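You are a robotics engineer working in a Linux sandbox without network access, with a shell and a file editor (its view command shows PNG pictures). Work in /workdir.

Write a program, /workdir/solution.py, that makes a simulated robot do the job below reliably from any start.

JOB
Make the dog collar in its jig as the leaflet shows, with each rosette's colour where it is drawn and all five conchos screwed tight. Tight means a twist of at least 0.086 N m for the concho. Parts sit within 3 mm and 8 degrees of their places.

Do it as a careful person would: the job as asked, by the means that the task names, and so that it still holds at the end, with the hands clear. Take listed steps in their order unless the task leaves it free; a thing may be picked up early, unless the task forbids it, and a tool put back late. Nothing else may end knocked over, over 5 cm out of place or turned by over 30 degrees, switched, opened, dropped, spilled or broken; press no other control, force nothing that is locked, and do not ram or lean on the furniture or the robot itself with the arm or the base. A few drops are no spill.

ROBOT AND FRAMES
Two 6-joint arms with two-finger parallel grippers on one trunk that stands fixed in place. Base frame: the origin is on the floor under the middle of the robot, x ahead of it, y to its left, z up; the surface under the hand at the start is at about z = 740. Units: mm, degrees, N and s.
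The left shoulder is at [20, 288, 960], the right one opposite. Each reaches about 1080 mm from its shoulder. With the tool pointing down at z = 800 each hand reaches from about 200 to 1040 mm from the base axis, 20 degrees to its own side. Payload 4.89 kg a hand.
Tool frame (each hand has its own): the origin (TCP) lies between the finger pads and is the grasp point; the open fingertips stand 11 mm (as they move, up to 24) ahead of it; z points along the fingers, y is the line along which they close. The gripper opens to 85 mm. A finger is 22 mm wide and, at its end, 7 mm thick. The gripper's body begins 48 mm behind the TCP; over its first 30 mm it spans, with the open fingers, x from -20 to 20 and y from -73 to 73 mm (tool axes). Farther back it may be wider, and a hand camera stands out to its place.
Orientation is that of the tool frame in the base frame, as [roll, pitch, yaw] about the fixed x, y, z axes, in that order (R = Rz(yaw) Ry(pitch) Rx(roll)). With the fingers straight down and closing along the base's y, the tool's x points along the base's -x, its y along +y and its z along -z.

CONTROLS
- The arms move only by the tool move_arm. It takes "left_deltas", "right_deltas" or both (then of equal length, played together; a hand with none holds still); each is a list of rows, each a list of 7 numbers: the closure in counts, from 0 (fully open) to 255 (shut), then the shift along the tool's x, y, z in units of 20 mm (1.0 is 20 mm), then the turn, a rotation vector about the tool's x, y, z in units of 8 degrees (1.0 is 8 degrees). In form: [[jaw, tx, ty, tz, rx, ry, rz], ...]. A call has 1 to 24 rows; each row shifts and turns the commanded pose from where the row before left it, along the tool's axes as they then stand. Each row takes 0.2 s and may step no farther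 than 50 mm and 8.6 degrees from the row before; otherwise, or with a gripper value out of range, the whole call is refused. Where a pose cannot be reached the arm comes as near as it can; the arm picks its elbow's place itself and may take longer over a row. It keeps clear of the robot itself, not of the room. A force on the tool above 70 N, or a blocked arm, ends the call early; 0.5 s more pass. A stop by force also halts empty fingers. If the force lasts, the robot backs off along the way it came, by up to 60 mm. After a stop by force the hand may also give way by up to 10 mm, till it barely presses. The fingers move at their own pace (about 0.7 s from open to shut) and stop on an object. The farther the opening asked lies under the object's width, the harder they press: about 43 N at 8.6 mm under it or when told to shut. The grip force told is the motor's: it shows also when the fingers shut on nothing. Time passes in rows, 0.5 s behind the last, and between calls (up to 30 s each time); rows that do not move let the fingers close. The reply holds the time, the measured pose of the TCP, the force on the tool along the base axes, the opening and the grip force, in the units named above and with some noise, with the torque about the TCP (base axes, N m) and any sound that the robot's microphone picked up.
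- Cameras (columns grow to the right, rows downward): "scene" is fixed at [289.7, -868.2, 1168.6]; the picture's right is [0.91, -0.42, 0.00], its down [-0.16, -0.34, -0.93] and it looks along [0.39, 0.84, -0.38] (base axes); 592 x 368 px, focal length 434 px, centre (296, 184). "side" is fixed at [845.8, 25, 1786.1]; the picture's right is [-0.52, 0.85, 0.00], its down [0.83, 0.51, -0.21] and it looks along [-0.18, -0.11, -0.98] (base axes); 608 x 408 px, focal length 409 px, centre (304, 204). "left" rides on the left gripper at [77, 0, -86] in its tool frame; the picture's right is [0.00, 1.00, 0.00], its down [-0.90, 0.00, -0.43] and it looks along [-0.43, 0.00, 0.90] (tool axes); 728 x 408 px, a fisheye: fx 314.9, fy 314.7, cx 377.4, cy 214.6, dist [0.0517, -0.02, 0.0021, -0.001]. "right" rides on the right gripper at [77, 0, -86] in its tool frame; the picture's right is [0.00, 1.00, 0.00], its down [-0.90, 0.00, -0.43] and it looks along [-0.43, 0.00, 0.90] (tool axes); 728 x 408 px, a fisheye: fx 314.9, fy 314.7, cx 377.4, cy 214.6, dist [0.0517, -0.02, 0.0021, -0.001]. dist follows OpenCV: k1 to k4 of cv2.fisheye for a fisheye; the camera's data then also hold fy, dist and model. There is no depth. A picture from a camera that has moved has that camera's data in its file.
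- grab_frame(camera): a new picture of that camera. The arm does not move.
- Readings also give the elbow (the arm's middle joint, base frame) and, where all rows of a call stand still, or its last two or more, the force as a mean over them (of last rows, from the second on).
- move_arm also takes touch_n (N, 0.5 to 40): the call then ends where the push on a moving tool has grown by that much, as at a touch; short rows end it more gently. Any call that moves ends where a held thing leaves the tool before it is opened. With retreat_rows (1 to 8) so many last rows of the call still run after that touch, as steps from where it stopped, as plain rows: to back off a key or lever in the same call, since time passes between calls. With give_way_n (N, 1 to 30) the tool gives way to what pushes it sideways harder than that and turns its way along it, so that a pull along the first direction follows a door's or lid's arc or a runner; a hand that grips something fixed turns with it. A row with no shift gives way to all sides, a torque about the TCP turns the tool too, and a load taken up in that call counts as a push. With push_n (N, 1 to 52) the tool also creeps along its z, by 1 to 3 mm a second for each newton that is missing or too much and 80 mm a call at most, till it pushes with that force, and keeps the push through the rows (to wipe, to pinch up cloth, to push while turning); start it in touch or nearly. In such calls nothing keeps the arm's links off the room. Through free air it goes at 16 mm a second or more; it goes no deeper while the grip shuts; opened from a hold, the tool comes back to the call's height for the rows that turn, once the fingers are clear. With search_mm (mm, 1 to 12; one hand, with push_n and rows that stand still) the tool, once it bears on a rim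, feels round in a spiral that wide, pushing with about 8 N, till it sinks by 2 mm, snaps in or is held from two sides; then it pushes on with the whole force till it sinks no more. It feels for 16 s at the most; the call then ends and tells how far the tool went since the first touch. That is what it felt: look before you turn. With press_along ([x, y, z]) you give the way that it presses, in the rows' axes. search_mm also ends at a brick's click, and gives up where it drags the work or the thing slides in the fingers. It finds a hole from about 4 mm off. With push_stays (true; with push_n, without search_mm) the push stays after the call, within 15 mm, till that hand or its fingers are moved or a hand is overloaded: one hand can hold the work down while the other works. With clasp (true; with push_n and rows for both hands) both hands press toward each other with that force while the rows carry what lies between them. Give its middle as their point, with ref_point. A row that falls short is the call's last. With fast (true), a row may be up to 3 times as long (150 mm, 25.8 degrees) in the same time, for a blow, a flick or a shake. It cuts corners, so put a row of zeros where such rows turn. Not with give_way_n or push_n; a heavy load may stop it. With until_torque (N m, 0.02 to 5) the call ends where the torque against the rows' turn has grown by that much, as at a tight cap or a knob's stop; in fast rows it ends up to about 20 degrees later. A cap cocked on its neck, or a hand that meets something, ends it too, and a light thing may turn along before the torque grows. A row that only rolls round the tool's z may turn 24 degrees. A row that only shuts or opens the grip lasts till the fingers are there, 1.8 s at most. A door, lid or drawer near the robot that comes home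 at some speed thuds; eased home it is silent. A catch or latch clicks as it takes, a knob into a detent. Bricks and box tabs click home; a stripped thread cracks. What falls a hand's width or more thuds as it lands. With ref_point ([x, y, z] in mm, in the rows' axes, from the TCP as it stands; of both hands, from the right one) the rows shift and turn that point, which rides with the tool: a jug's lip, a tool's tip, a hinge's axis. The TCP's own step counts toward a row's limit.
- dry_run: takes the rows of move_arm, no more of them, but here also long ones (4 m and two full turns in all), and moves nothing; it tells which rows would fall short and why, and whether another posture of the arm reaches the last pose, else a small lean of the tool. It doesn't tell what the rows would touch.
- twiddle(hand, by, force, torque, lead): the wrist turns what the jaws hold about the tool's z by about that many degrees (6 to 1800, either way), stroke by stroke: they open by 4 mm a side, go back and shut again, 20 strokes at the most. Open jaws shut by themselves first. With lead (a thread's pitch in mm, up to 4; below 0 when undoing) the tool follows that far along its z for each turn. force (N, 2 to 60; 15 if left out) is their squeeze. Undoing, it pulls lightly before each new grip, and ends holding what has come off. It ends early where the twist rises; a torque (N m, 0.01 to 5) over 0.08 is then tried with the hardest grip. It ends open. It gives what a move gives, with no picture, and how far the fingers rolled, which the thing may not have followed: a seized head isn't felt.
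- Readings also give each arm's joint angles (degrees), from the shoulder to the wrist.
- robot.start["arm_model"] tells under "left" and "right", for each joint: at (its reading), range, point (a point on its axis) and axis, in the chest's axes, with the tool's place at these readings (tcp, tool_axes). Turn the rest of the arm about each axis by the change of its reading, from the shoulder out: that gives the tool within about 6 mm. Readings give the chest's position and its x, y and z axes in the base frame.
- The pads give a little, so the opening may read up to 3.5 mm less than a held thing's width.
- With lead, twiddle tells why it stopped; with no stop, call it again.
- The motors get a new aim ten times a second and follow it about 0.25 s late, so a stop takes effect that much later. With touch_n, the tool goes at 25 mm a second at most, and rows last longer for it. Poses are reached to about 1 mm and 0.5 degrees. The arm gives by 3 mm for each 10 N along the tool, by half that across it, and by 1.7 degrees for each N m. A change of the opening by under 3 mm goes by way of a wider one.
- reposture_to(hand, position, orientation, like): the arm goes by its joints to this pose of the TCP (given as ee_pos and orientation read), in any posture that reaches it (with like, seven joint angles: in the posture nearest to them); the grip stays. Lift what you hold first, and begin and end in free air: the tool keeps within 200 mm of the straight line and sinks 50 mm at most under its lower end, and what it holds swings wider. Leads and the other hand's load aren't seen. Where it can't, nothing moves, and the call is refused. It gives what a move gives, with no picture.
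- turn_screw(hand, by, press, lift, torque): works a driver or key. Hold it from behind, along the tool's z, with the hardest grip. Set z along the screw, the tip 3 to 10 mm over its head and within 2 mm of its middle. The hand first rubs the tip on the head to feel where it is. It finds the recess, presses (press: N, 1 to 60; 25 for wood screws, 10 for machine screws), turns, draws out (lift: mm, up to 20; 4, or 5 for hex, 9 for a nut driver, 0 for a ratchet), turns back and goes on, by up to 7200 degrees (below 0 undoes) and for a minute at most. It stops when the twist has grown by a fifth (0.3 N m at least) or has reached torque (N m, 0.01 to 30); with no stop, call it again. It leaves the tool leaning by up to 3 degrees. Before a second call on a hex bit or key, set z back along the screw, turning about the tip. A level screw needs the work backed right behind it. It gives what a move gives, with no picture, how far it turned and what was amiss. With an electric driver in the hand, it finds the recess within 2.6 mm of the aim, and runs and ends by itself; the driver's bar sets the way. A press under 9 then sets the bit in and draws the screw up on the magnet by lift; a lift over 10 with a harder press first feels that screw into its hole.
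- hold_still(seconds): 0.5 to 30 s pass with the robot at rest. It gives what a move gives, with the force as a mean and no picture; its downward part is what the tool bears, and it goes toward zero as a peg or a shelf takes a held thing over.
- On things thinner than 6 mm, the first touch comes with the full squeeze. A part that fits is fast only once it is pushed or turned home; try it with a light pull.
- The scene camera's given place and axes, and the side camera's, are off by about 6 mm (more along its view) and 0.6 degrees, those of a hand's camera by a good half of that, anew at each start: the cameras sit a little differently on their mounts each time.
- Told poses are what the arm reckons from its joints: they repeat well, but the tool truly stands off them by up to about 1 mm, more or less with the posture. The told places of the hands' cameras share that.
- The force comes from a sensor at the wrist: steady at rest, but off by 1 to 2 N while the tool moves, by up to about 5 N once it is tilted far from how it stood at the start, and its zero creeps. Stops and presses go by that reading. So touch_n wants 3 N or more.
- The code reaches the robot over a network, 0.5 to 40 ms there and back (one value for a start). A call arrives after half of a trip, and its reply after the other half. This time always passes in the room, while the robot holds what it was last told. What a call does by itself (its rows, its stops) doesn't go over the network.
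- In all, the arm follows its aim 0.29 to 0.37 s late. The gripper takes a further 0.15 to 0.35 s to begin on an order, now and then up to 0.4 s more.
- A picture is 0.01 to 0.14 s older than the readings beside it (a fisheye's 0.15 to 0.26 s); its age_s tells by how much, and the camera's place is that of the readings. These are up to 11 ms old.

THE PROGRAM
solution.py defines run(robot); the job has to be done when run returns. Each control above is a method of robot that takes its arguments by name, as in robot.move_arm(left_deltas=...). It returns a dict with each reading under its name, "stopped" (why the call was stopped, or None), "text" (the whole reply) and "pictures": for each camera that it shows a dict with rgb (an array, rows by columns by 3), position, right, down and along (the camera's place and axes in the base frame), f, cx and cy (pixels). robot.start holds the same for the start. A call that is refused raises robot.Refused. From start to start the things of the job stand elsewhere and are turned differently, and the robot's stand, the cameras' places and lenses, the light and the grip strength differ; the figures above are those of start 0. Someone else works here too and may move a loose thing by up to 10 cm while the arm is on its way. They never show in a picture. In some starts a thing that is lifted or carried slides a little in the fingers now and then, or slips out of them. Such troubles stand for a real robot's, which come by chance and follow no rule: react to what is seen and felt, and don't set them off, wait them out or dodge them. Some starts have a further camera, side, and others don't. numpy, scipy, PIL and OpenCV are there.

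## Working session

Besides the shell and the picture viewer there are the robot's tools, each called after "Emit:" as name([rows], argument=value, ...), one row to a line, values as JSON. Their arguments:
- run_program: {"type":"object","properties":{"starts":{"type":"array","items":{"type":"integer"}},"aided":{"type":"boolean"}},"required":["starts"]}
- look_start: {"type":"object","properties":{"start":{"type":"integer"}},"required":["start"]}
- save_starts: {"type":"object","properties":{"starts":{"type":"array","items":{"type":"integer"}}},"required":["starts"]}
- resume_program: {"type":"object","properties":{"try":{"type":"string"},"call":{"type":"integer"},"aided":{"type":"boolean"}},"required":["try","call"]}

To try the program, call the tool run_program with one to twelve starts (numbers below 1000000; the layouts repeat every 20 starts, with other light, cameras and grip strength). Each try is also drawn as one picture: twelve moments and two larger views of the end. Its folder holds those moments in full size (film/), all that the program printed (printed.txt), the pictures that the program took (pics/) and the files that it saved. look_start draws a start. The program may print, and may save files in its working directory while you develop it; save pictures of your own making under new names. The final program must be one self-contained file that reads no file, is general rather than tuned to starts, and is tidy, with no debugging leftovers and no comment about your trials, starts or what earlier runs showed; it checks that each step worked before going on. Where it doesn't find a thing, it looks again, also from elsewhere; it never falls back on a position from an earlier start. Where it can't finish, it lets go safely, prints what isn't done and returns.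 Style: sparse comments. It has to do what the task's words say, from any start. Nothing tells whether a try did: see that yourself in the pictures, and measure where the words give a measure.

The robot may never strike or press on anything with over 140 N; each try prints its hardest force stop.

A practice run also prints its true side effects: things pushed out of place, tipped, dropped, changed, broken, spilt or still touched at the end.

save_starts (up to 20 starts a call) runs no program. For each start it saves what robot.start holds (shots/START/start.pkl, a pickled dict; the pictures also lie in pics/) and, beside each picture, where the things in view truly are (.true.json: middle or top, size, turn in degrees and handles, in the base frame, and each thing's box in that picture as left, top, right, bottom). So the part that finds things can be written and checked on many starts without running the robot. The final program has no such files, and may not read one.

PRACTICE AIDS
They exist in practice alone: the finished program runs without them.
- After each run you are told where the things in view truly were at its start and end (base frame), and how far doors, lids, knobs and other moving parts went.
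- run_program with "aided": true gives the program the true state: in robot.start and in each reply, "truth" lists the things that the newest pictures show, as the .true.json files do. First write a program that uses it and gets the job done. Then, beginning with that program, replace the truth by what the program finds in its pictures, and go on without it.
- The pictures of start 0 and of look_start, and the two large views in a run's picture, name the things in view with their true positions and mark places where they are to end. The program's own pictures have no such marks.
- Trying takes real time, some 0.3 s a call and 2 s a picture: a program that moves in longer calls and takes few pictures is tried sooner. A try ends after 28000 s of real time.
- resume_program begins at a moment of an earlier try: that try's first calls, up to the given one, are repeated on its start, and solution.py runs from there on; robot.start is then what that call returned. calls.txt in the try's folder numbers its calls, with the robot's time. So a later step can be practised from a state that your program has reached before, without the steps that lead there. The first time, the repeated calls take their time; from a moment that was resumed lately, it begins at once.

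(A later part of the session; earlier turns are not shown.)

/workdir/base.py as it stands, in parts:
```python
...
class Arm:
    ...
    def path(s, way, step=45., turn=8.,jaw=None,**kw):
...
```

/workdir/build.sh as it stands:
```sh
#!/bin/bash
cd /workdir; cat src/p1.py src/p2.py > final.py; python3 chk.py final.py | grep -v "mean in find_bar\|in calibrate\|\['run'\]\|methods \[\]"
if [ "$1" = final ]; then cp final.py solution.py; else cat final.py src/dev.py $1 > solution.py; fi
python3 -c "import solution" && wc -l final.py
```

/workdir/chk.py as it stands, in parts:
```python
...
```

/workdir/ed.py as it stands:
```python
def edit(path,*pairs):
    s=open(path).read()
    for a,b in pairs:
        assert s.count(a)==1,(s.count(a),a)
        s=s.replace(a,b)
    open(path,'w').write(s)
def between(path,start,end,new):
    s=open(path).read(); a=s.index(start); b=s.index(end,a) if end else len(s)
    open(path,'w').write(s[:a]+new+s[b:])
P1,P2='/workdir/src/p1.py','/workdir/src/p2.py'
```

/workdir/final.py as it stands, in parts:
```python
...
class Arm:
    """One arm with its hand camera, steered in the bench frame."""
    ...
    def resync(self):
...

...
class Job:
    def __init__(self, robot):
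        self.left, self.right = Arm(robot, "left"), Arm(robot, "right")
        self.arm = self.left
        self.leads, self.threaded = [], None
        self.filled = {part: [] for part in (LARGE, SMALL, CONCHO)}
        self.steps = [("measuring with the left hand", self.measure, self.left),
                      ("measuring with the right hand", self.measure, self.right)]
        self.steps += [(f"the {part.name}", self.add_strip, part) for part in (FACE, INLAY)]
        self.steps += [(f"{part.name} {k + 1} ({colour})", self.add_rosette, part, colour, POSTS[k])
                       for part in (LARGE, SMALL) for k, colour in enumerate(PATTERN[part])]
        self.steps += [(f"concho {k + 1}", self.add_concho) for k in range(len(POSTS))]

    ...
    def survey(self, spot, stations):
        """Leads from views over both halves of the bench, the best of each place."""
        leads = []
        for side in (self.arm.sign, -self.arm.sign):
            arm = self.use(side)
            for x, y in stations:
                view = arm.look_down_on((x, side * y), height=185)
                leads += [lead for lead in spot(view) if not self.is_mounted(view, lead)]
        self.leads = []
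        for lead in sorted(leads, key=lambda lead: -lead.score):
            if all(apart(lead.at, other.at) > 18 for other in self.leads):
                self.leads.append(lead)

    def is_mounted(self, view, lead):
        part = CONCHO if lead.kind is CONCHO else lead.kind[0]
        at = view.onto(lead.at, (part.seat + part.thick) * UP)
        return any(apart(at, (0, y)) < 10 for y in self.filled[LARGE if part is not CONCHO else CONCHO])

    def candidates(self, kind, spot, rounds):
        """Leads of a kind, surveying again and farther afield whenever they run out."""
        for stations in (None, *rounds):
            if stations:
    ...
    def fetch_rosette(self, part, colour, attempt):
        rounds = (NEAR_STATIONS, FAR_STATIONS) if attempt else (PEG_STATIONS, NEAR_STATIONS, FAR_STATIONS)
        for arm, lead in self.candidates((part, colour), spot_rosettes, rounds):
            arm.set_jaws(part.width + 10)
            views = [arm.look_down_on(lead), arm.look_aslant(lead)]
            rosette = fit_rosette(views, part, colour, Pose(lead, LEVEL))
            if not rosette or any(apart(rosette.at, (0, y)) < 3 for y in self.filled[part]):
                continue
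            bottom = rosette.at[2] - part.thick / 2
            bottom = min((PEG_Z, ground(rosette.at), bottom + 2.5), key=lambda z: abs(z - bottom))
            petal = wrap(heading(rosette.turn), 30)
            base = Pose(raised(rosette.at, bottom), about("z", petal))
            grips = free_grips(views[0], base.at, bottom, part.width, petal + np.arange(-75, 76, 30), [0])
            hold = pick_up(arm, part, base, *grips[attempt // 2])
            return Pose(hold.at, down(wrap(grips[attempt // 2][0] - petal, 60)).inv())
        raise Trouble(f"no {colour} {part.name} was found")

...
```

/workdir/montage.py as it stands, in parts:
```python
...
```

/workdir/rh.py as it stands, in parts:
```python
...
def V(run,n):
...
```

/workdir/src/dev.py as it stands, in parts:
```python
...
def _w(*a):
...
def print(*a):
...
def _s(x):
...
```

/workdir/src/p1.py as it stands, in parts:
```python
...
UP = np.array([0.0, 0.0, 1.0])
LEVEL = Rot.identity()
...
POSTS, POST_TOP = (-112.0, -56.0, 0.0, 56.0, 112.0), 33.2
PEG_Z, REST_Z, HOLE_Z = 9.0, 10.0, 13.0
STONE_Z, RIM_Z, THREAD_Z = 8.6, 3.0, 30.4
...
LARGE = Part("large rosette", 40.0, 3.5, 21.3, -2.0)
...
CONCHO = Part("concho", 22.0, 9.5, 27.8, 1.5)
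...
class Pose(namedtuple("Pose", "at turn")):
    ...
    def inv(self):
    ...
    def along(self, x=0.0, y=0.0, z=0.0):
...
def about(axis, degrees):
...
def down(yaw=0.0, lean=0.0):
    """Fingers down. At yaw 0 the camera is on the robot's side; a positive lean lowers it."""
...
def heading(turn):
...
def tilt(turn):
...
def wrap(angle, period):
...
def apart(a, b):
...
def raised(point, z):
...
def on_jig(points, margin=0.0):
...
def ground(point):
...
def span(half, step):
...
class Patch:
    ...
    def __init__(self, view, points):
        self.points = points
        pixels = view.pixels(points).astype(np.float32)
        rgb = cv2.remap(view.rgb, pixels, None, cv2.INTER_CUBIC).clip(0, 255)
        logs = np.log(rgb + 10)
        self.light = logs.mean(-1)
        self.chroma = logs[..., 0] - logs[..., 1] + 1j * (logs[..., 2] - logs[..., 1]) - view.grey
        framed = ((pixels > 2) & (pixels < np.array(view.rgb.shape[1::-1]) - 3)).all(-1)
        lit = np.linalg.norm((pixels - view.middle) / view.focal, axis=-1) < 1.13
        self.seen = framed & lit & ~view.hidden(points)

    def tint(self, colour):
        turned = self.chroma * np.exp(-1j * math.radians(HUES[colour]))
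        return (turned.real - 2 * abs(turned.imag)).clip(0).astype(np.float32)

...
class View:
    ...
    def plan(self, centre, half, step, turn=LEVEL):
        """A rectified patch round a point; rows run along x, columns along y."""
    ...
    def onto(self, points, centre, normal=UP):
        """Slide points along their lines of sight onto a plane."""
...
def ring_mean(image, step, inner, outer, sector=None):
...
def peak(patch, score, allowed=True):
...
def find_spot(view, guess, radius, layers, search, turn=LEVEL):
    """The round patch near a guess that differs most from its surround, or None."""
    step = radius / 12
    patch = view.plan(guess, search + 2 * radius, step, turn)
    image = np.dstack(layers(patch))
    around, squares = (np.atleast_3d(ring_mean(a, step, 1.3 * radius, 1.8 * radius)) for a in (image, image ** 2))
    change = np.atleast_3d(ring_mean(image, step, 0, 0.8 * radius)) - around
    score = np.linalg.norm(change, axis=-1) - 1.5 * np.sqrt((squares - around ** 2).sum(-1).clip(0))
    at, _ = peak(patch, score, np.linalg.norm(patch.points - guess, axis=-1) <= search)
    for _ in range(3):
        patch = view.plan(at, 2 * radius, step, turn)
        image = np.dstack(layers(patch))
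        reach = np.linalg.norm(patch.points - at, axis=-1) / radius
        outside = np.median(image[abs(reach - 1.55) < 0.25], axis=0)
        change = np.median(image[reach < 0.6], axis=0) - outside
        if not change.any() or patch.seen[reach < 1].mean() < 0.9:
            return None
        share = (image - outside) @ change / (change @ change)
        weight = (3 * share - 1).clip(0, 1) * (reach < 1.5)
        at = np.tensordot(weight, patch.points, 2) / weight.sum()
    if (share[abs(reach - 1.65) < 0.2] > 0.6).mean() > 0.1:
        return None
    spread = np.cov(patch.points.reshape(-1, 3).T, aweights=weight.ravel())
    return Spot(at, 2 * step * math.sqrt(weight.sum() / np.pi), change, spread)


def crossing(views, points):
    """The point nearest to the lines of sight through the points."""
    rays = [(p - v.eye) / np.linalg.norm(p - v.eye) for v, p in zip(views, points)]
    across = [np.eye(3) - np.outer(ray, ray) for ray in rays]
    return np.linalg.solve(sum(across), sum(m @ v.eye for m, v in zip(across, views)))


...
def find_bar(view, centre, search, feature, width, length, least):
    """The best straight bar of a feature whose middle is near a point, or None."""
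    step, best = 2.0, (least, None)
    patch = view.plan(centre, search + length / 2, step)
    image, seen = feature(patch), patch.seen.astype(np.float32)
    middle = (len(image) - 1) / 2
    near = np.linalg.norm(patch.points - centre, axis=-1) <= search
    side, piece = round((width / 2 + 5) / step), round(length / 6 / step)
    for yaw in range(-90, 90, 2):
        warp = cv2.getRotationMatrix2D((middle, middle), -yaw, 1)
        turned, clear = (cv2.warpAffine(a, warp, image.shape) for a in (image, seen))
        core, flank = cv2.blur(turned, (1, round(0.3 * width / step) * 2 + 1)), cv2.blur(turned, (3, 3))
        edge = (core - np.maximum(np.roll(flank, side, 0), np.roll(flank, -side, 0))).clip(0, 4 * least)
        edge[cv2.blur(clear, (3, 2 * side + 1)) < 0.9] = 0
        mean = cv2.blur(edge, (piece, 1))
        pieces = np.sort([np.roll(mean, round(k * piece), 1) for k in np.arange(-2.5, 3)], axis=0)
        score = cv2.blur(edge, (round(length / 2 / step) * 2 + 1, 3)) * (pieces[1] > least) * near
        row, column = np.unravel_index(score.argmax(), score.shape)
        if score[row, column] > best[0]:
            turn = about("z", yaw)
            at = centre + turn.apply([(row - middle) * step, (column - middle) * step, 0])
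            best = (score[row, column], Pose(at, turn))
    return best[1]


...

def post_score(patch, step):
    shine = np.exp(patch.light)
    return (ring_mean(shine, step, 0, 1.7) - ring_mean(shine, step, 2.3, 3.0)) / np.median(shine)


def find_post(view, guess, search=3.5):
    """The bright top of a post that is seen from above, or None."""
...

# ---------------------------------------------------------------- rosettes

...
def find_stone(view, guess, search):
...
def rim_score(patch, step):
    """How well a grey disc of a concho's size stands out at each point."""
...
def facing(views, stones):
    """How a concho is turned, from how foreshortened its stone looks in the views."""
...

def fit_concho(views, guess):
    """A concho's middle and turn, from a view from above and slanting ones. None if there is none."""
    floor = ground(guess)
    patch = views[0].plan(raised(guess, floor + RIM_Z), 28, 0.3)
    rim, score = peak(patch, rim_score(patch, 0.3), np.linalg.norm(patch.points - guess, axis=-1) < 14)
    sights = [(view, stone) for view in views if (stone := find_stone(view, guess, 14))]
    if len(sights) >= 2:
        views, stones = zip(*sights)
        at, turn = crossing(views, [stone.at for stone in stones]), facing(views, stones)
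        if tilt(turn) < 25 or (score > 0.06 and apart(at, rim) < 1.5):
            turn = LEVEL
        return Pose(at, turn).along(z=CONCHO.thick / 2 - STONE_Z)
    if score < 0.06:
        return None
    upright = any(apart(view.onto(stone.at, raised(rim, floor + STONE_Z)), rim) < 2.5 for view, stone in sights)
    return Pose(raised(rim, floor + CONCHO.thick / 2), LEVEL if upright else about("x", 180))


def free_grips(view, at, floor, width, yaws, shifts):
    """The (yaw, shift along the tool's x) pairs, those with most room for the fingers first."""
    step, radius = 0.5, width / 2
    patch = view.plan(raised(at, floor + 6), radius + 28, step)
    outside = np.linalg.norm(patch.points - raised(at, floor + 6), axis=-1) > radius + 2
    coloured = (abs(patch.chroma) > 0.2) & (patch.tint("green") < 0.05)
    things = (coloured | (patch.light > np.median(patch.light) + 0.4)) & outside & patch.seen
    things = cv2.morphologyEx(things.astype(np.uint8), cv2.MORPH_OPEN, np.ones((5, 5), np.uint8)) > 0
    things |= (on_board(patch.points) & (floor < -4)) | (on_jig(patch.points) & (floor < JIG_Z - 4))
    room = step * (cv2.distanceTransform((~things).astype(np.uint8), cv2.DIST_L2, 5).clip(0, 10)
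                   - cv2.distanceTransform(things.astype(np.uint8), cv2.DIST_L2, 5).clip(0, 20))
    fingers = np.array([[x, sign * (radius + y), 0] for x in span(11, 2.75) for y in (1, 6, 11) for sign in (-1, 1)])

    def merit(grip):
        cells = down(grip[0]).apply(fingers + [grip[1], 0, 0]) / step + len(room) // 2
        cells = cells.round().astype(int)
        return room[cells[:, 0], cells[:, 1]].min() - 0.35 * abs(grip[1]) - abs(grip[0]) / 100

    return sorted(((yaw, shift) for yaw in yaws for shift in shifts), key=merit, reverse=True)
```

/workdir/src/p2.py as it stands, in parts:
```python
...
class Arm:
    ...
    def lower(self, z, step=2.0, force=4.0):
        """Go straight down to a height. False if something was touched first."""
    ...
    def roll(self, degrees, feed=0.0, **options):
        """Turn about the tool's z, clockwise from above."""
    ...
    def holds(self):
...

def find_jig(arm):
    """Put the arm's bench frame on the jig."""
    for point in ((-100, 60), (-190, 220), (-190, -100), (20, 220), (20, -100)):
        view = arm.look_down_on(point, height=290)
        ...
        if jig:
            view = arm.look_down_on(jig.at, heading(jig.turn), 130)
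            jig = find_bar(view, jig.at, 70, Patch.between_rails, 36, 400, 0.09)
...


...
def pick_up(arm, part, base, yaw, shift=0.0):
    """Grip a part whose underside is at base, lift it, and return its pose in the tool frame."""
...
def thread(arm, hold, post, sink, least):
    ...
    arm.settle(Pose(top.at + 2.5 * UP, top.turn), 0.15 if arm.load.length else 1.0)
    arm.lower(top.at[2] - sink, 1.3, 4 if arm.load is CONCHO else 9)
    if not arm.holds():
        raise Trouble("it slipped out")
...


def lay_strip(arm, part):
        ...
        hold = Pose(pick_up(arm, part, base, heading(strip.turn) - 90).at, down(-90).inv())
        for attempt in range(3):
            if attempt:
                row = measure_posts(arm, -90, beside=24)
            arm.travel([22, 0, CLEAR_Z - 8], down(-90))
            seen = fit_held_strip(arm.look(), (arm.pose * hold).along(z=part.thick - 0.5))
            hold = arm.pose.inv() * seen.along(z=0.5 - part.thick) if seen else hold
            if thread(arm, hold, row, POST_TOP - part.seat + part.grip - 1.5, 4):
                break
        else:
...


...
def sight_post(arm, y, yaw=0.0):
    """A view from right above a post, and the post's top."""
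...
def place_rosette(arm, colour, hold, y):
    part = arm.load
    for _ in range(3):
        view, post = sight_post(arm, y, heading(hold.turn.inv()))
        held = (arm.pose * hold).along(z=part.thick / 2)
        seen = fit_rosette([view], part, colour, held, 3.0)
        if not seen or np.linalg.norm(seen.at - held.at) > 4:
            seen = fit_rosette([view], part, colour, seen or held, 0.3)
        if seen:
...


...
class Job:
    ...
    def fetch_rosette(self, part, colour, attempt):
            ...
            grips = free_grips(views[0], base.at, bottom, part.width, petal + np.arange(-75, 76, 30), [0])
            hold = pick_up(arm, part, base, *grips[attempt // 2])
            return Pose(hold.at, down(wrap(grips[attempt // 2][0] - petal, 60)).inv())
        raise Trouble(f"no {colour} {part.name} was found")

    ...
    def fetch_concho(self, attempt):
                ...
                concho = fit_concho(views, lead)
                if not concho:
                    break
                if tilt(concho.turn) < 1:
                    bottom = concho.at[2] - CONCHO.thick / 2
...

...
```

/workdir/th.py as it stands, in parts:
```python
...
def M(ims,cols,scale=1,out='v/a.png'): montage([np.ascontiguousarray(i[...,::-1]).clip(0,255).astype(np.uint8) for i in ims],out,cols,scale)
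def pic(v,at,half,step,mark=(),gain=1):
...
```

```bash
cd /workdir && python3 - <<'E'
from ed import *
between(P1,'def post_score(patch, step):','# ---------------------------------------------------------------- rosettes','''def find_post(view, guess, search):
    """The top of a post that is seen from above, by its concentric edges, or None."""
    step = 0.1
    patch = view.plan(guess, search + 5, step)
    detail = cv2.GaussianBlur(patch.light, (0, 0), 2) - cv2.GaussianBlur(patch.light, (0, 0), 15)
    rows, columns = np.gradient(detail, step)
    edges = (rows + 1j * columns) ** 2 / (rows ** 2 + columns ** 2 + 0.04)
    around = span(3.6, step)[:, None] + 1j * span(3.6, step)
    rings = np.interp(abs(around), (0.8, 1.6, 2.4, 3.6), (0, 1, 1, 0)) * np.exp(2j * np.angle(around))
    score = cv2.filter2D(edges.real, -1, rings.real) + cv2.filter2D(edges.imag, -1, rings.imag)
    at, score = peak(patch, score / abs(rings).sum(), patch.within(search))
    return at if score > 0.22 else None


def find_post_row(view, jig):
    """The middle of the five posts, near that of the jig."""
    patch = view.plan(raised(jig.at, POST_TOP), (14, 190), 0.5, jig.turn)
    shine = np.exp(patch.light)
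    score = abs(ring_mean(shine, 0.5, 0, 1.7) - ring_mean(shine, 0.5, 2.3, 3.0))
    widened = cv2.dilate(score, np.ones((7, 17), np.uint8))
    comb = np.sort([np.roll(widened, round(y / 0.5), 1) for y in POSTS], axis=0)
    return peak(patch, comb[0] + comb[1] + score / 10, abs(span(190, 0.5)) < 70)[0]


''')
edit(P1,('''        self.chroma = logs[..., 0] - logs[..., 1] + 1j * (logs[..., 2] - logs[..., 1]) - view.grey
''','''        unclipped = ((5.56 - self.light) / 0.08).clip(0, 1)
        self.chroma = logs[..., 0] - logs[..., 1] + 1j * (logs[..., 2] - logs[..., 1]) - unclipped * view.grey
'''),('''    def tint(self, colour):''','''    def within(self, reach):
        rows, columns = self.seen.shape
        return np.linalg.norm(self.points - self.points[rows // 2, columns // 2], axis=-1) <= reach

    def tint(self, colour):'''),
('peak(patch, score, np.linalg.norm(patch.points - guess, axis=-1) <= search)\n    for _','peak(patch, score, patch.within(search))\n    for _'),
('near = np.linalg.norm(patch.points - centre, axis=-1) <= search','near = patch.within(search)'),
('    outside = np.linalg.norm(patch.points - raised(at, floor + 6), axis=-1) > radius + 2\n','    outside = ~patch.within(radius + 2)\n'),
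('''    """The point nearest to the lines of sight through the points."""''','''    """The point nearest to the lines of sight through the points, and by how much they miss it."""'''),
('''    return np.linalg.solve(sum(across), sum(m @ v.eye for m, v in zip(across, views)))
''','''    at = np.linalg.solve(sum(across), sum(m @ v.eye for m, v in zip(across, views)))
    return at, max(np.linalg.norm(m @ (at - v.eye)) for m, v in zip(across, views))
'''))
between(P1,'def fit_concho(views, guess):','def free_grips','''def fit_concho(views, guess):
    """A concho's middle and turn, from a view from above and slanting ones. None if there is none."""
    floor = ground(guess)
    patch = views[0].plan(raised(guess, floor + RIM_Z), 30, 0.3)
    rim, score = peak(patch, rim_score(patch, 0.3), patch.within(14))
    sights = [(view, stone) for view in views if (stone := find_stone(view, guess, 14))]
    if len(sights) >= 2:
        views, stones = zip(*sights)
        at, miss = crossing(views, [stone.at for stone in stones])
        if miss < 2.5 and at[2] > floor + 3:
            turn = facing(views, stones)
            if score > 0.06 and apart(at, rim) < (3 if tilt(turn) < 25 else 1.5):
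                at, turn = raised(rim, at[2]), LEVEL
            return Pose(at, turn if tilt(turn) > 25 else LEVEL).along(z=CONCHO.thick / 2 - STONE_Z)
    if score < 0.06:
        return None
    upright = any(apart(view.onto(stone.at, raised(rim, floor + STONE_Z)), rim) < 2.5 for view, stone in sights)
    return Pose(raised(rim, floor + CONCHO.thick / 2), LEVEL if upright else about("x", 180))


''')
edit(P2,('''    arm.lower(top.at[2] - sink, 1.3, 4 if arm.load is CONCHO else 9)
    if not arm.holds():''','''    arm.lower(top.at[2] - sink, 1.3)
    if top.at[2] - arm.pose.at[2] < least:
        arm.lower(top.at[2] - sink, 0.8, force=9)
    if not arm.holds():'''),
('''    for _ in range(3):
        view, post = sight_post(arm, y)
        stone = find_stone(view, (arm.pose * hold).along(z=STONE_Z).at, 10)
        base = stone.at - STONE_Z * UP if stone else (arm.pose * hold).at
        hold = arm.pose.inv() * Pose(base, LEVEL)
''','''    for attempt in range(3):
        view, post = sight_post(arm, y)
        base = (arm.pose * hold).at
        stone = find_stone(view, base + STONE_Z * UP, 10)
        if stone and (attempt or apart(stone.at, base) > 2.6):
            base = raised((stone.at[0], base[1]), base[2])
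        hold = arm.pose.inv() * Pose(base, LEVEL)
'''),
('''            hold = pick_up(arm, part, base, *grips[attempt // 2])
            return Pose(hold.at, down(wrap(grips[attempt // 2][0] - petal, 60)).inv())
''','''            return pick_up(arm, part, base, *grips[attempt // 2])
'''),
('''                if not concho:
                    break
''','''                if not concho or any(apart(concho.at, (0, y)) < 18 for y in self.filled[CONCHO]):
                    break
'''),
('def find_jig(arm):','def find_jig(arm, height):'),('heading(jig.turn), 130)','heading(jig.turn), height)'),('find_jig(arm)\n','find_jig(arm, 130 + 12 * attempt)\n'))
E
grep -n "hold.turn" src/p2.py; cat > t1.py <<'E'
from rh import *
import glob,os,re
for r in sorted(os.path.basename(p) for p in glob.glob('runs/01[3-4]_*')):
    out=[]
    for l in open(f'runs/{r}/log.txt'):
        m=re.search(r'fit_concho \[\[V(\d+) V(\d+) V(\d+)\] \[([^\]]+)\]\] -> (.*)',l)
        if m:
            v=[V(r,int(m[i])) for i in (1,2,3)]; g=np.array(m[4].split(),float); c=fit_concho(v,g)
            old=re.search(r'\[(.*)\] h(.*) t(.*)\)',m[5])
            if old and c: out.append('%s t%d/%d'%((c.at-eval('['+old[1]+']')).round(1).tolist(),float(old[3]),tilt(c.turn)))
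            elif old or c: out.append('CHANGED %s %s'%(m[5],c and (c.at.round(),tilt(c.turn))))
        m=re.search(r'find_post_row \[V(\d+) P\(\[(.*)\] h(.*) t.*-> (.*)',l)
        if m: out.append('row %s'%(find_post_row(V(r,int(m[1])),Pose(np.array(eval(m[2])),about('z',float(m[3]))))-np.array(m[4][1:-1].split(),float)).round())
    print(r,' '.join(out).replace(', ',','))
E
python3 t1.py
```

```text
250:    return Pose(hold.at * [1, 0, 1], hold.turn)
325:        view, post = sight_post(arm, y, heading(hold.turn.inv()))
415:        hold = Pose(hold.at - 7 * UP, hold.turn)
013_start22 [-0.0,-0.2,-0.0] t0/0 [0.6,-0.4,0.0] t0/0 [0.1,0.1,0.0] t0/0 [0.3,0.4,-0.0] t0/0 [0.3,0.0,0.0] t0/180 [-0.0,0.0,0.0] t90/89 [0.3,0.4,0.1] t0/0
013_start29 [-0.1,-0.2,0.0] t0/0 [-0.4,0.6,-0.0] t0/0 [-0.1,-0.1,0.0] t0/0 [-0.1,0.1,-0.0] t0/0 [0.3,-0.3,-0.0] t0/0
014_start0 row [0. 0. 0.] [-0.1,0.6,0.0] t0/0 [0.6,0.2,-0.0] t0/0 [-0.3,0.3,0.0] t0/0 [-0.3,0.2,0.0] t0/0 [-0.0,-0.0,0.0] t0/180 [0.0,-0.6,0.0] t0/180 [-0.0,-0.1,-0.7] t90/80 [0.0,1.1,0.0] t0/0
014_start1 row [0. 0. 0.] [0.1,-0.3,-0.0] t0/0 [0.1,0.1,0.0] t0/0 [0.0,0.0,0.0] t0/0 [-0.2,0.1,0.0] t0/0 [-0.2,0.0,0.0] t0/0
014_start10 row [0. 0. 0.] [-0.5,0.4,-0.0] t0/0 [-0.3,0.4,0.0] t0/0 [0.2,0.7,0.0] t0/0 [0.2,0.3,0.1] t0/0 CHANGED None (array([206., 55., -7.]),180.0) CHANGED None (array([-30.,262.,  5.]),180.0) CHANGED P([11.28,-60.69,19.2] h-0.00 t0.0) None [-2.9,6.8,12.2] t30/0 [0.0,-0.0,0.0] t0/180 [0.0,-0.0,-0.0] t80/80 [0.5,1.0,-0.0] t0/0
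014_start12 row [0. 0. 0.] [-0.1,-0.2,-0.0] t0/0 [0.1,-0.3,-0.0] t0/0 [-0.2,-0.1,0.0] t0/0 [0.2,0.3,-0.0] t0/0 [1.0,0.4,-0.0] t0/0
014_start18 row [0. 0. 0.] [0.1,0.3,0.0] t0/0 [0.1,0.4,-0.0] t0/0 [-0.1,0.2,-0.0] t0/0 [0.2,0.3,-0.0] t0/0 [0.0,-0.0,0.0] t40/39 [-0.3,-0.0,0.0] t0/0
014_start3 row [0. 0. 0.] [-0.2,0.1,-0.0] t0/0 [1.0,1.0,-0.1] t0/0 [-0.2,-0.1,-0.0] t0/0 [-0.1,0.2,-0.0] t0/0 [0.1,-0.6,0.0] t0/0
014_start4 row [  0. -56.   0.] [-0.0,0.0,0.0] t60/59 [-0.4,0.1,0.0] t0/0 [-0.6,0.1,-0.1] t0/0 [-0.4,-0.1,-0.0] t0/0 [-1.1,0.0,-0.0] t0/0 [-0.4,0.0,-0.0] t0/0
014_start8 row [0. 0. 0.] [0.7,0.5,0.0] t0/0 [-0.0,-0.2,0.0] t0/0 [-0.3,-0.1,-0.0] t0/0 [-0.7,0.1,-0.0] t0/0 [-0.3,-0.3,0.0] t0/0 [-0.3,0.4,0.0] t0/0
```

```bash
cd /workdir && cat > t1.py <<'E'
from rh import *
import glob,os,re
ims=[]
for r in sorted(os.path.basename(p) for p in glob.glob('runs/01[3-4]_*')):
    out=[]; bar=None
    for l in open(f'runs/{r}/log.txt'):
        m=re.search(r'fit_concho \[\[V(\d+) V(\d+) V(\d+)\] \[([^\]]+)\]\] -> (.*)',l)
        if m:
            v=V(r,int(m[1])); g=np.array(m[4].split(),float)
            patch = v.plan(raised(g, ground(g) + RIM_Z), 30, 0.3)
            rim, score = peak(patch, rim_score(patch, 0.3), patch.within(14))
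            k='J' if on_jig(g) else 'N' if 'None' in m[5] else 'U' if 'h-180' in m[5] or 'h180' in m[5] else '' if 't0.0' in m[5] else 'T'
            out.append('%s%.2f'%(k,score))
            if k=='N' and r=='014_start10': ims.append(pic(v,raised(g,3),30,0.2))
        m=re.search(r'find_post_row \[V(\d+) P\(\[(.*)\] h(.*) t.*-> (.*)',l)
        if m: out.append('dy%d'%(eval(m[2])[1]-float(m[4][1:-1].split()[1])))
    print(r,' '.join(out))
M(ims,5)
E
python3 t1.py
```

```text
013_start22 J0.00 J0.01 J0.01 J-0.00 J0.03 J0.00 J0.01 J0.00 J-0.00 J0.01 0.23 0.26 0.26 0.31 U0.23 T0.05 0.17
013_start29 J0.01 J0.01 J-0.00 J0.00 J0.00 J-0.00 J0.01 J0.00 0.20 0.17 0.25 0.17 0.25
014_start0 dy-3 0.28 0.20 0.26 0.29 U0.46 U0.43 T0.04 0.18
014_start1 dy0 0.28 0.25 0.24 0.11 0.22
014_start10 dy5 0.23 0.16 0.20 0.19 N0.25 N0.06 N0.01 N0.04 N0.01 J0.01 J0.01 J0.00 U0.27 T0.04 0.15
014_start12 dy-2 0.29 0.32 0.30 0.13 0.10
014_start18 dy50 0.20 0.21 0.19 0.16 T0.03 0.15
014_start3 dy-11 0.24 0.15 0.16 0.27 0.17
014_start4 dy8 T0.02 0.17 0.26 0.24 0.15 0.24
014_start8 dy48 0.24 0.22 0.23 J0.02 0.22 0.21 0.22
```

View /workdir/v/a.png

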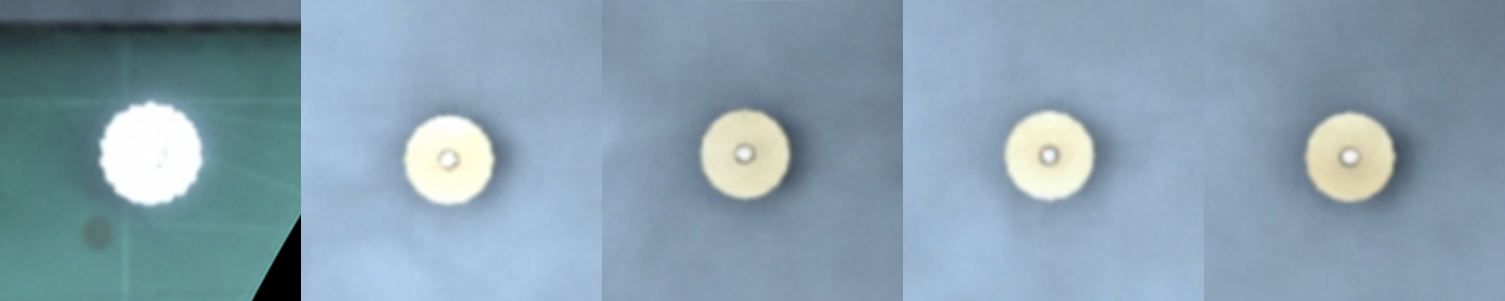

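```bash
cd /workdir && python3 - <<'E'
from ed import *
edit(P1,('score = abs(ring_mean(shine, 0.5, 0, 1.7) - ring_mean(shine, 0.5, 2.3, 3.0))','score = ring_mean(shine, 0.5, 0, 1.7) - ring_mean(shine, 0.5, 2.3, 3.0)'),
('    if score < 0.06:\n        return None\n    upright','    if score < 0.1:\n        return None\n    upright'))
edit(P2,('self.leads, self.threaded = [], None','self.leads, self.pegs, self.threaded = [], [], None'),
('''        return any(apart(at, (0, y)) < 10 for y in self.filled[LARGE if part is not CONCHO else CONCHO])
''','''        return any(apart(at, (0, y)) < 10 for y in self.filled[LARGE if part is not CONCHO else CONCHO])

    def is_peg(self, lead):
        return lead.kind is CONCHO and any(apart(lead.at, peg) < 10 for peg in self.pegs)
'''),('if not self.is_mounted(view, lead)]','if not (self.is_mounted(view, lead) or self.is_peg(lead))]'),
('''            petal = wrap(''','''            if bottom == PEG_Z:
                self.pegs.append(rosette.at)
            petal = wrap('''))
E
./build.sh; grep -n "tighten\|roll" runs/014_start3/log.txt | tail -12; tail -25 runs/014_start3/calls.txt | head -12; grep "mount\|measure_posts" runs/014_start3/log.txt | head; grep -c . runs/014_start3/calls.txt; grep "place_concho" runs/014_start3/log.txt
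```

```text
unused local widened in find_post_row
1148 final.py
328:1046.4   roll True -115 0.01 20.4
329:1055.2   roll True -115 0.01 20.4
330:1063.8   roll True -115 -0.03 20.4
331:1072.2   roll False -59 -0.09 20.9
332:1080.6   roll True 35 0.0 21.1
333:1081.4   roll True 30 0.01 20.4
334:1082.2   roll True 25 0.09 20.4
335:1083.1   roll True 21 0.13 20.4
336:1083.9   roll True 16 0.14 20.4
337:1084.7   roll True 11 0.17 20.4
338:1085.5   roll True 6 0.21 20.4
339:1086.7 tighten [right [  0.4 -56.5  54.5]] -> True
764 1068.4 s move_arm
765 1069.8 s move_arm
766 1072.2 s move_arm
767 1073.2 s move_arm
768 1074.8 s move_arm
769 1075.6 s move_arm
770 1076.6 s hold_still
771 1077.6 s hold_still
772 1078.6 s hold_still
773 1079.8 s move_arm
774 1080.6 s move_arm
775 1081.4 s move_arm
  19.4 measure_posts [left 0] -> P([0.7, 0.5, 0.0] h0.10 t0.0)
  62.2 mount [-0.62, -35.96, -103.68, -0.28, 0.07, -0.25] P([583.7, 106.0, 751.7] h0.10 t0.0)
  70.8 measure_posts [left 0] -> P([1.15, 0.15, 0.0] h-0.03 t0.0)
 119.5 mount [3.44, -34.08, -109.67, 0.05, 0.02, -0.03] P([584.85, 106.15, 751.5] h0.08 t0.0)
 127.1 measure_posts [right 0] -> P([0.35, -1.0, 0.0] h-0.08 t0.0)
 141.9 measure_posts [left -90] -> P([0.4, 0.0, 0.0] h0.31 t0.0)
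 183.6 measure_posts [left -90] -> P([0.75, 0.0, 0.0] h0.33 t0.0)
788
 663.9 place_concho [left P([0.34, -0.0, 26.2] h-0.18 t0.1) 112.00] -> [  0.5 111.7  33.2]
 752.7 place_concho [left P([0.35, 0.0, 26.1] h0.02 t0.1) 56.00] -> [ 0.8 55.5 33.2]
 840.2 place_concho [left P([0.2, 0.0, 25.2] h0.02 t0.1) 0.00] -> [ 0.4 -0.7 33.2]
 936.5 place_concho [right P([-0.02, -0.0, 25.4] h-0.00 t0.0) -112.00] -> [   0.  -112.5   33.2]
1029.3 place_concho [right P([-0.23, -0.0, 26.2] h-0.10 t0.2) -56.00] -> [  0.4 -56.5  33.2]
```

```bash
cd /workdir && cp solution.py keep_dev.py && cat > solution.py <<'E'
import numpy as np
def run(robot):
    def mv(jaw,deg=0):
        r=robot.move_arm(right_deltas=[[jaw,0,0,0,0,0,deg/8]])
        ex=[l[:150] for l in r['text'].split('\n') if not l.startswith(('left','right','chest','clock')) and 'as much as' not in l]
        if ex: print('TXT',ex)
        return r
    def still():
        return np.mean([robot.hold_still(seconds=0.5)['right_ft_torque'][2] for _ in range(3)])
    def series(tag,deg,n,stop=9):
        out=[]
        for k in range(n):
            r=mv(255,deg); t=still()-z; out.append('%d:%.2f'%(r['right_orientation'][2]%360,t))
            if abs(t)>stop: break
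        print(tag,' '.join(out))
    z=still(); print('zero',z)
    mv(255); series('on',5,12,0.17)
    mv(165); print('open',still()-z); mv(255); print('regrip',still()-z)
    series('back',-4,10)
    series('on2',5,34)
    mv(165)
E
```

```text
(no output)
```

Emit:
resume_program(try="014_start3", call=772)

```text
start 3: the program ran to its end; ended at 1308 s after 237 calls; force stops 0; side effects: none; picture: runs/015_start3/film.png
truly, at the start (base frame, mm): face strap middle [670.0, 105.0, 764.0], turned -90.0 degrees; inlay strip middle [730.0, 105.0, 763.0], turned -90.0 degrees; large rosette middle [700.0, 435.0, 763.0], turned -90.0 degrees; large rosette middle [625.0, -155.0, 763.0], turned -90.0 degrees; large rosette middle [555.0, 435.0, 763.0], turned -90.0 degrees; large rosette middle [625.0, -225.0, 763.0], turned -90.0 degrees; large rosette middle [625.0, 365.0, 763.0], turned -90.0 degrees; small rosette middle [555.0, -155.0, 762.0], turned -90.0 degrees; small rosette middle [555.0, 365.0, 762.0], turned -90.0 degrees; small rosette middle [700.0, -225.0, 762.0], turned -90.0 degrees; small rosette middle [625.0, 435.0, 762.0], turned -90.0 degrees; small rosette middle [555.0, -225.0, 762.0], turned -90.0 degrees; concho middle [486.0, 271.0, 745.0], turned -110.0 degrees; concho middle [494.0, 384.0, 745.0], turned 24.0 degrees; concho middle [791.0, 298.0, 745.0], turned -122.0 degrees; concho middle [830.0, -189.0, 745.0], turned 179.0 degrees
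truly, at the end (base frame, mm): face strap middle [587.0, 104.0, 770.0], turned -90.0 degrees; inlay strip middle [586.0, 104.0, 772.0], turned -90.0 degrees; large rosette middle [587.0, 216.0, 775.0], turned -89.0 degrees; large rosette middle [587.0, 161.0, 775.0], turned -89.0 degrees; large rosette middle [585.0, -8.0, 775.0], turned -88.0 degrees; large rosette middle [585.0, 48.0, 775.0], turned -90.0 degrees; large rosette middle [586.0, 105.0, 775.0], turned -90.0 degrees; small rosette middle [587.0, 217.0, 778.0], turned -101.0 degrees; small rosette middle [586.0, 104.0, 778.0], turned -94.0 degrees; small rosette middle [585.0, 48.0, 778.0], turned -90.0 degrees; small rosette middle [587.0, 161.0, 778.0], turned -103.0 degrees; small rosette middle [586.0, -8.0, 778.0], turned -99.0 degrees; concho middle [586.0, 104.0, 785.0], turned -127.0 degrees; concho middle [586.0, 160.0, 785.0], turned 15.0 degrees; concho middle [586.0, 216.0, 785.0], turned -134.0 degrees; concho middle [586.0, -8.0, 785.0], turned 164.0 degrees
zero -0.02
on 215:0.00 210:0.02 205:0.05 200:0.04 195:0.07 190:0.08 185:0.10 180:0.12 175:0.15 170:0.15 165:0.14 160:0.15
open 0.016666666666666666
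regrip 0.02666666666666667
back 164:-0.02 168:0.07 172:-0.01 175:-0.08 179:-0.09 183:-0.10 187:-0.05 191:-0.04 195:-0.04 200:-0.01
on2 195:0.05 190:0.07 185:0.12 180:0.11 175:0.16 170:0.16 165:0.15 160:0.13 155:0.13 150:0.12 145:0.10 140:0.04 135:0.00 130:-0.01 125:0.15 120:0.15 115:0.16 110:0.14 105:0.11 100:0.12 95:0.06 90:0.03 85:0.00 80:0.09 75:0.17 70:0.16 65:0.14 60:0.13 55:0.11 50:0.10 45:0.05 40:0.01 35:-0.04 35:0.00
```

```bash
cd /workdir && cp keep_dev.py solution.py && for s in 0 1 3 4 8 10 12 18; do echo s$s; grep -E " roll|tighten" runs/014_start$s/log.txt | awk '{ if ($2=="roll") { if ($3=="False") printf "!%s ", $4; else if ($4!=-115 && $4!=-114 && $4!=-116) printf "%d ", $5*100; else n++ } else {printf "%s n%d | ", ($NF=="True"?"":"FALSE"), n; n=0}}'; echo; done
```

```text
s0
!-45 7 14 15  n4 | !-41 11 13 15  n4 | !-41 11 12 16 20  n4 | !-46 14 15 18 24  n4 | !-44 11 15 19 23  n4 | 
s1
!-22 8 7 9 6 1 11 8 15 17 16 21  n4 | !-69 7 9 11 4 0 12 13 15 19 23  n4 | !-40 7 6 12 12 17 22 18  n4 | !-44 13 16 17  n4 | !-45 10 11 16 21  n4 | 
s3
!-45 9 12 17 19  n4 | !-36 12 13 17  n4 | !-41 12 16 21  n4 | !-66 4 5 0 9 12 16 21  n4 | !-59 0 1 9 13 14 17 21  n4 | 
s4
!-30 10 11 14 15 15 12 8 3 0 8 20 25  n4 | !-46 11 15 19  n4 | !-38 13 13 17  n4 | !-50 11 17 18  n4 | !-74 12 15 17  n4 | 
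s8
!-31 13 14 15 11 11 7 3 0 16 19 23  n4 | !-49 10 12 19 20  n4 | !-34 7 10 13 15 11 9 6 2 -3 10 16 21  n4 | !-54 -3 10 13 14 17 21  n4 | !-31 3 6 9 11 10 8 4 2 -3 13 18 18  n4 | 
s10
!-31 9 10 10 12 14 13 8 4 -1 6 18 22  n4 | !-24 7 9 7 3 1 8 11 14 14 18 21  n4 | !-52 11 16 15 20 23  n4 | !-34 9 12 14 18 15 13 9 6 1 8 22 22  n4 | !-45 11 13 18  n4 | 
s12
!-42 11 13 17 19 22  n4 | !-19 5 7 4 -2 8 8 10 14 12 15 18 24  n4 | !-53 5 10 14 17  n4 | !-56 -4 8 10 12 16 24  n4 | !-65 0 -2 -1 9 10 14 18  n4 | 
s18
!-41 2 3 4 2 4 5 3 4 5 4 4 2 4 -1 FALSE n3 | !-31 8 9 12 14 17 18 18  n0 | !-51 10 13 18 18 23  n4 | !-45 8 10 13 14 18 22  n4 | !-41 11 13 16 25  n4 | !-34 2 1 1 3 9 6 10 12 17 17  n4 | 
```

```bash
cd /workdir && cat > faults.py <<'E'


def _faults(spy):
    import random
    rng = random.Random(int(abs(spy.start['left_ee_pos'][0]) * 10) + SEED)
    left = dict(DROPS)
    send = Arm.send
    def faulty(self, steps, **options):
        part = self.load
        long = sum(np.linalg.norm(s[0]) for s in steps) > 30
        if part and self.jaw == 255 and not options and long and left.get(part.name, 0) and rng.random() < (0.45 if part.length else 0.22):
            left[part.name] -= 1
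            moving = [k for k, s in enumerate(steps) if np.linalg.norm(s[0]) > 1]
            k = rng.choice(moving)
            rows = [[255 if i < k else 255 * (1 - (part.width + 8) / 85), *map(float, np.r_[s / 20, t / 8])] for i, (s, t) in enumerate(steps[:k + 3])]
            self.robot.move_arm(**{self.side + '_deltas': rows[-24:]})
            send(self, [(0 * UP, 0 * UP)]); self.resync()
            _w('FAULT drop', part.name, _s(self.pose))
            return False
        return send(self, steps, **options)
    Arm.send = faulty
SEED = 1
DROPS = {'face strap': 1, 'inlay strip': 1, 'large rosette': 2, 'small rosette': 2, 'concho': 2}
E
./build.sh faults.py
```

```text
unused local widened in find_post_row
1148 final.py
```

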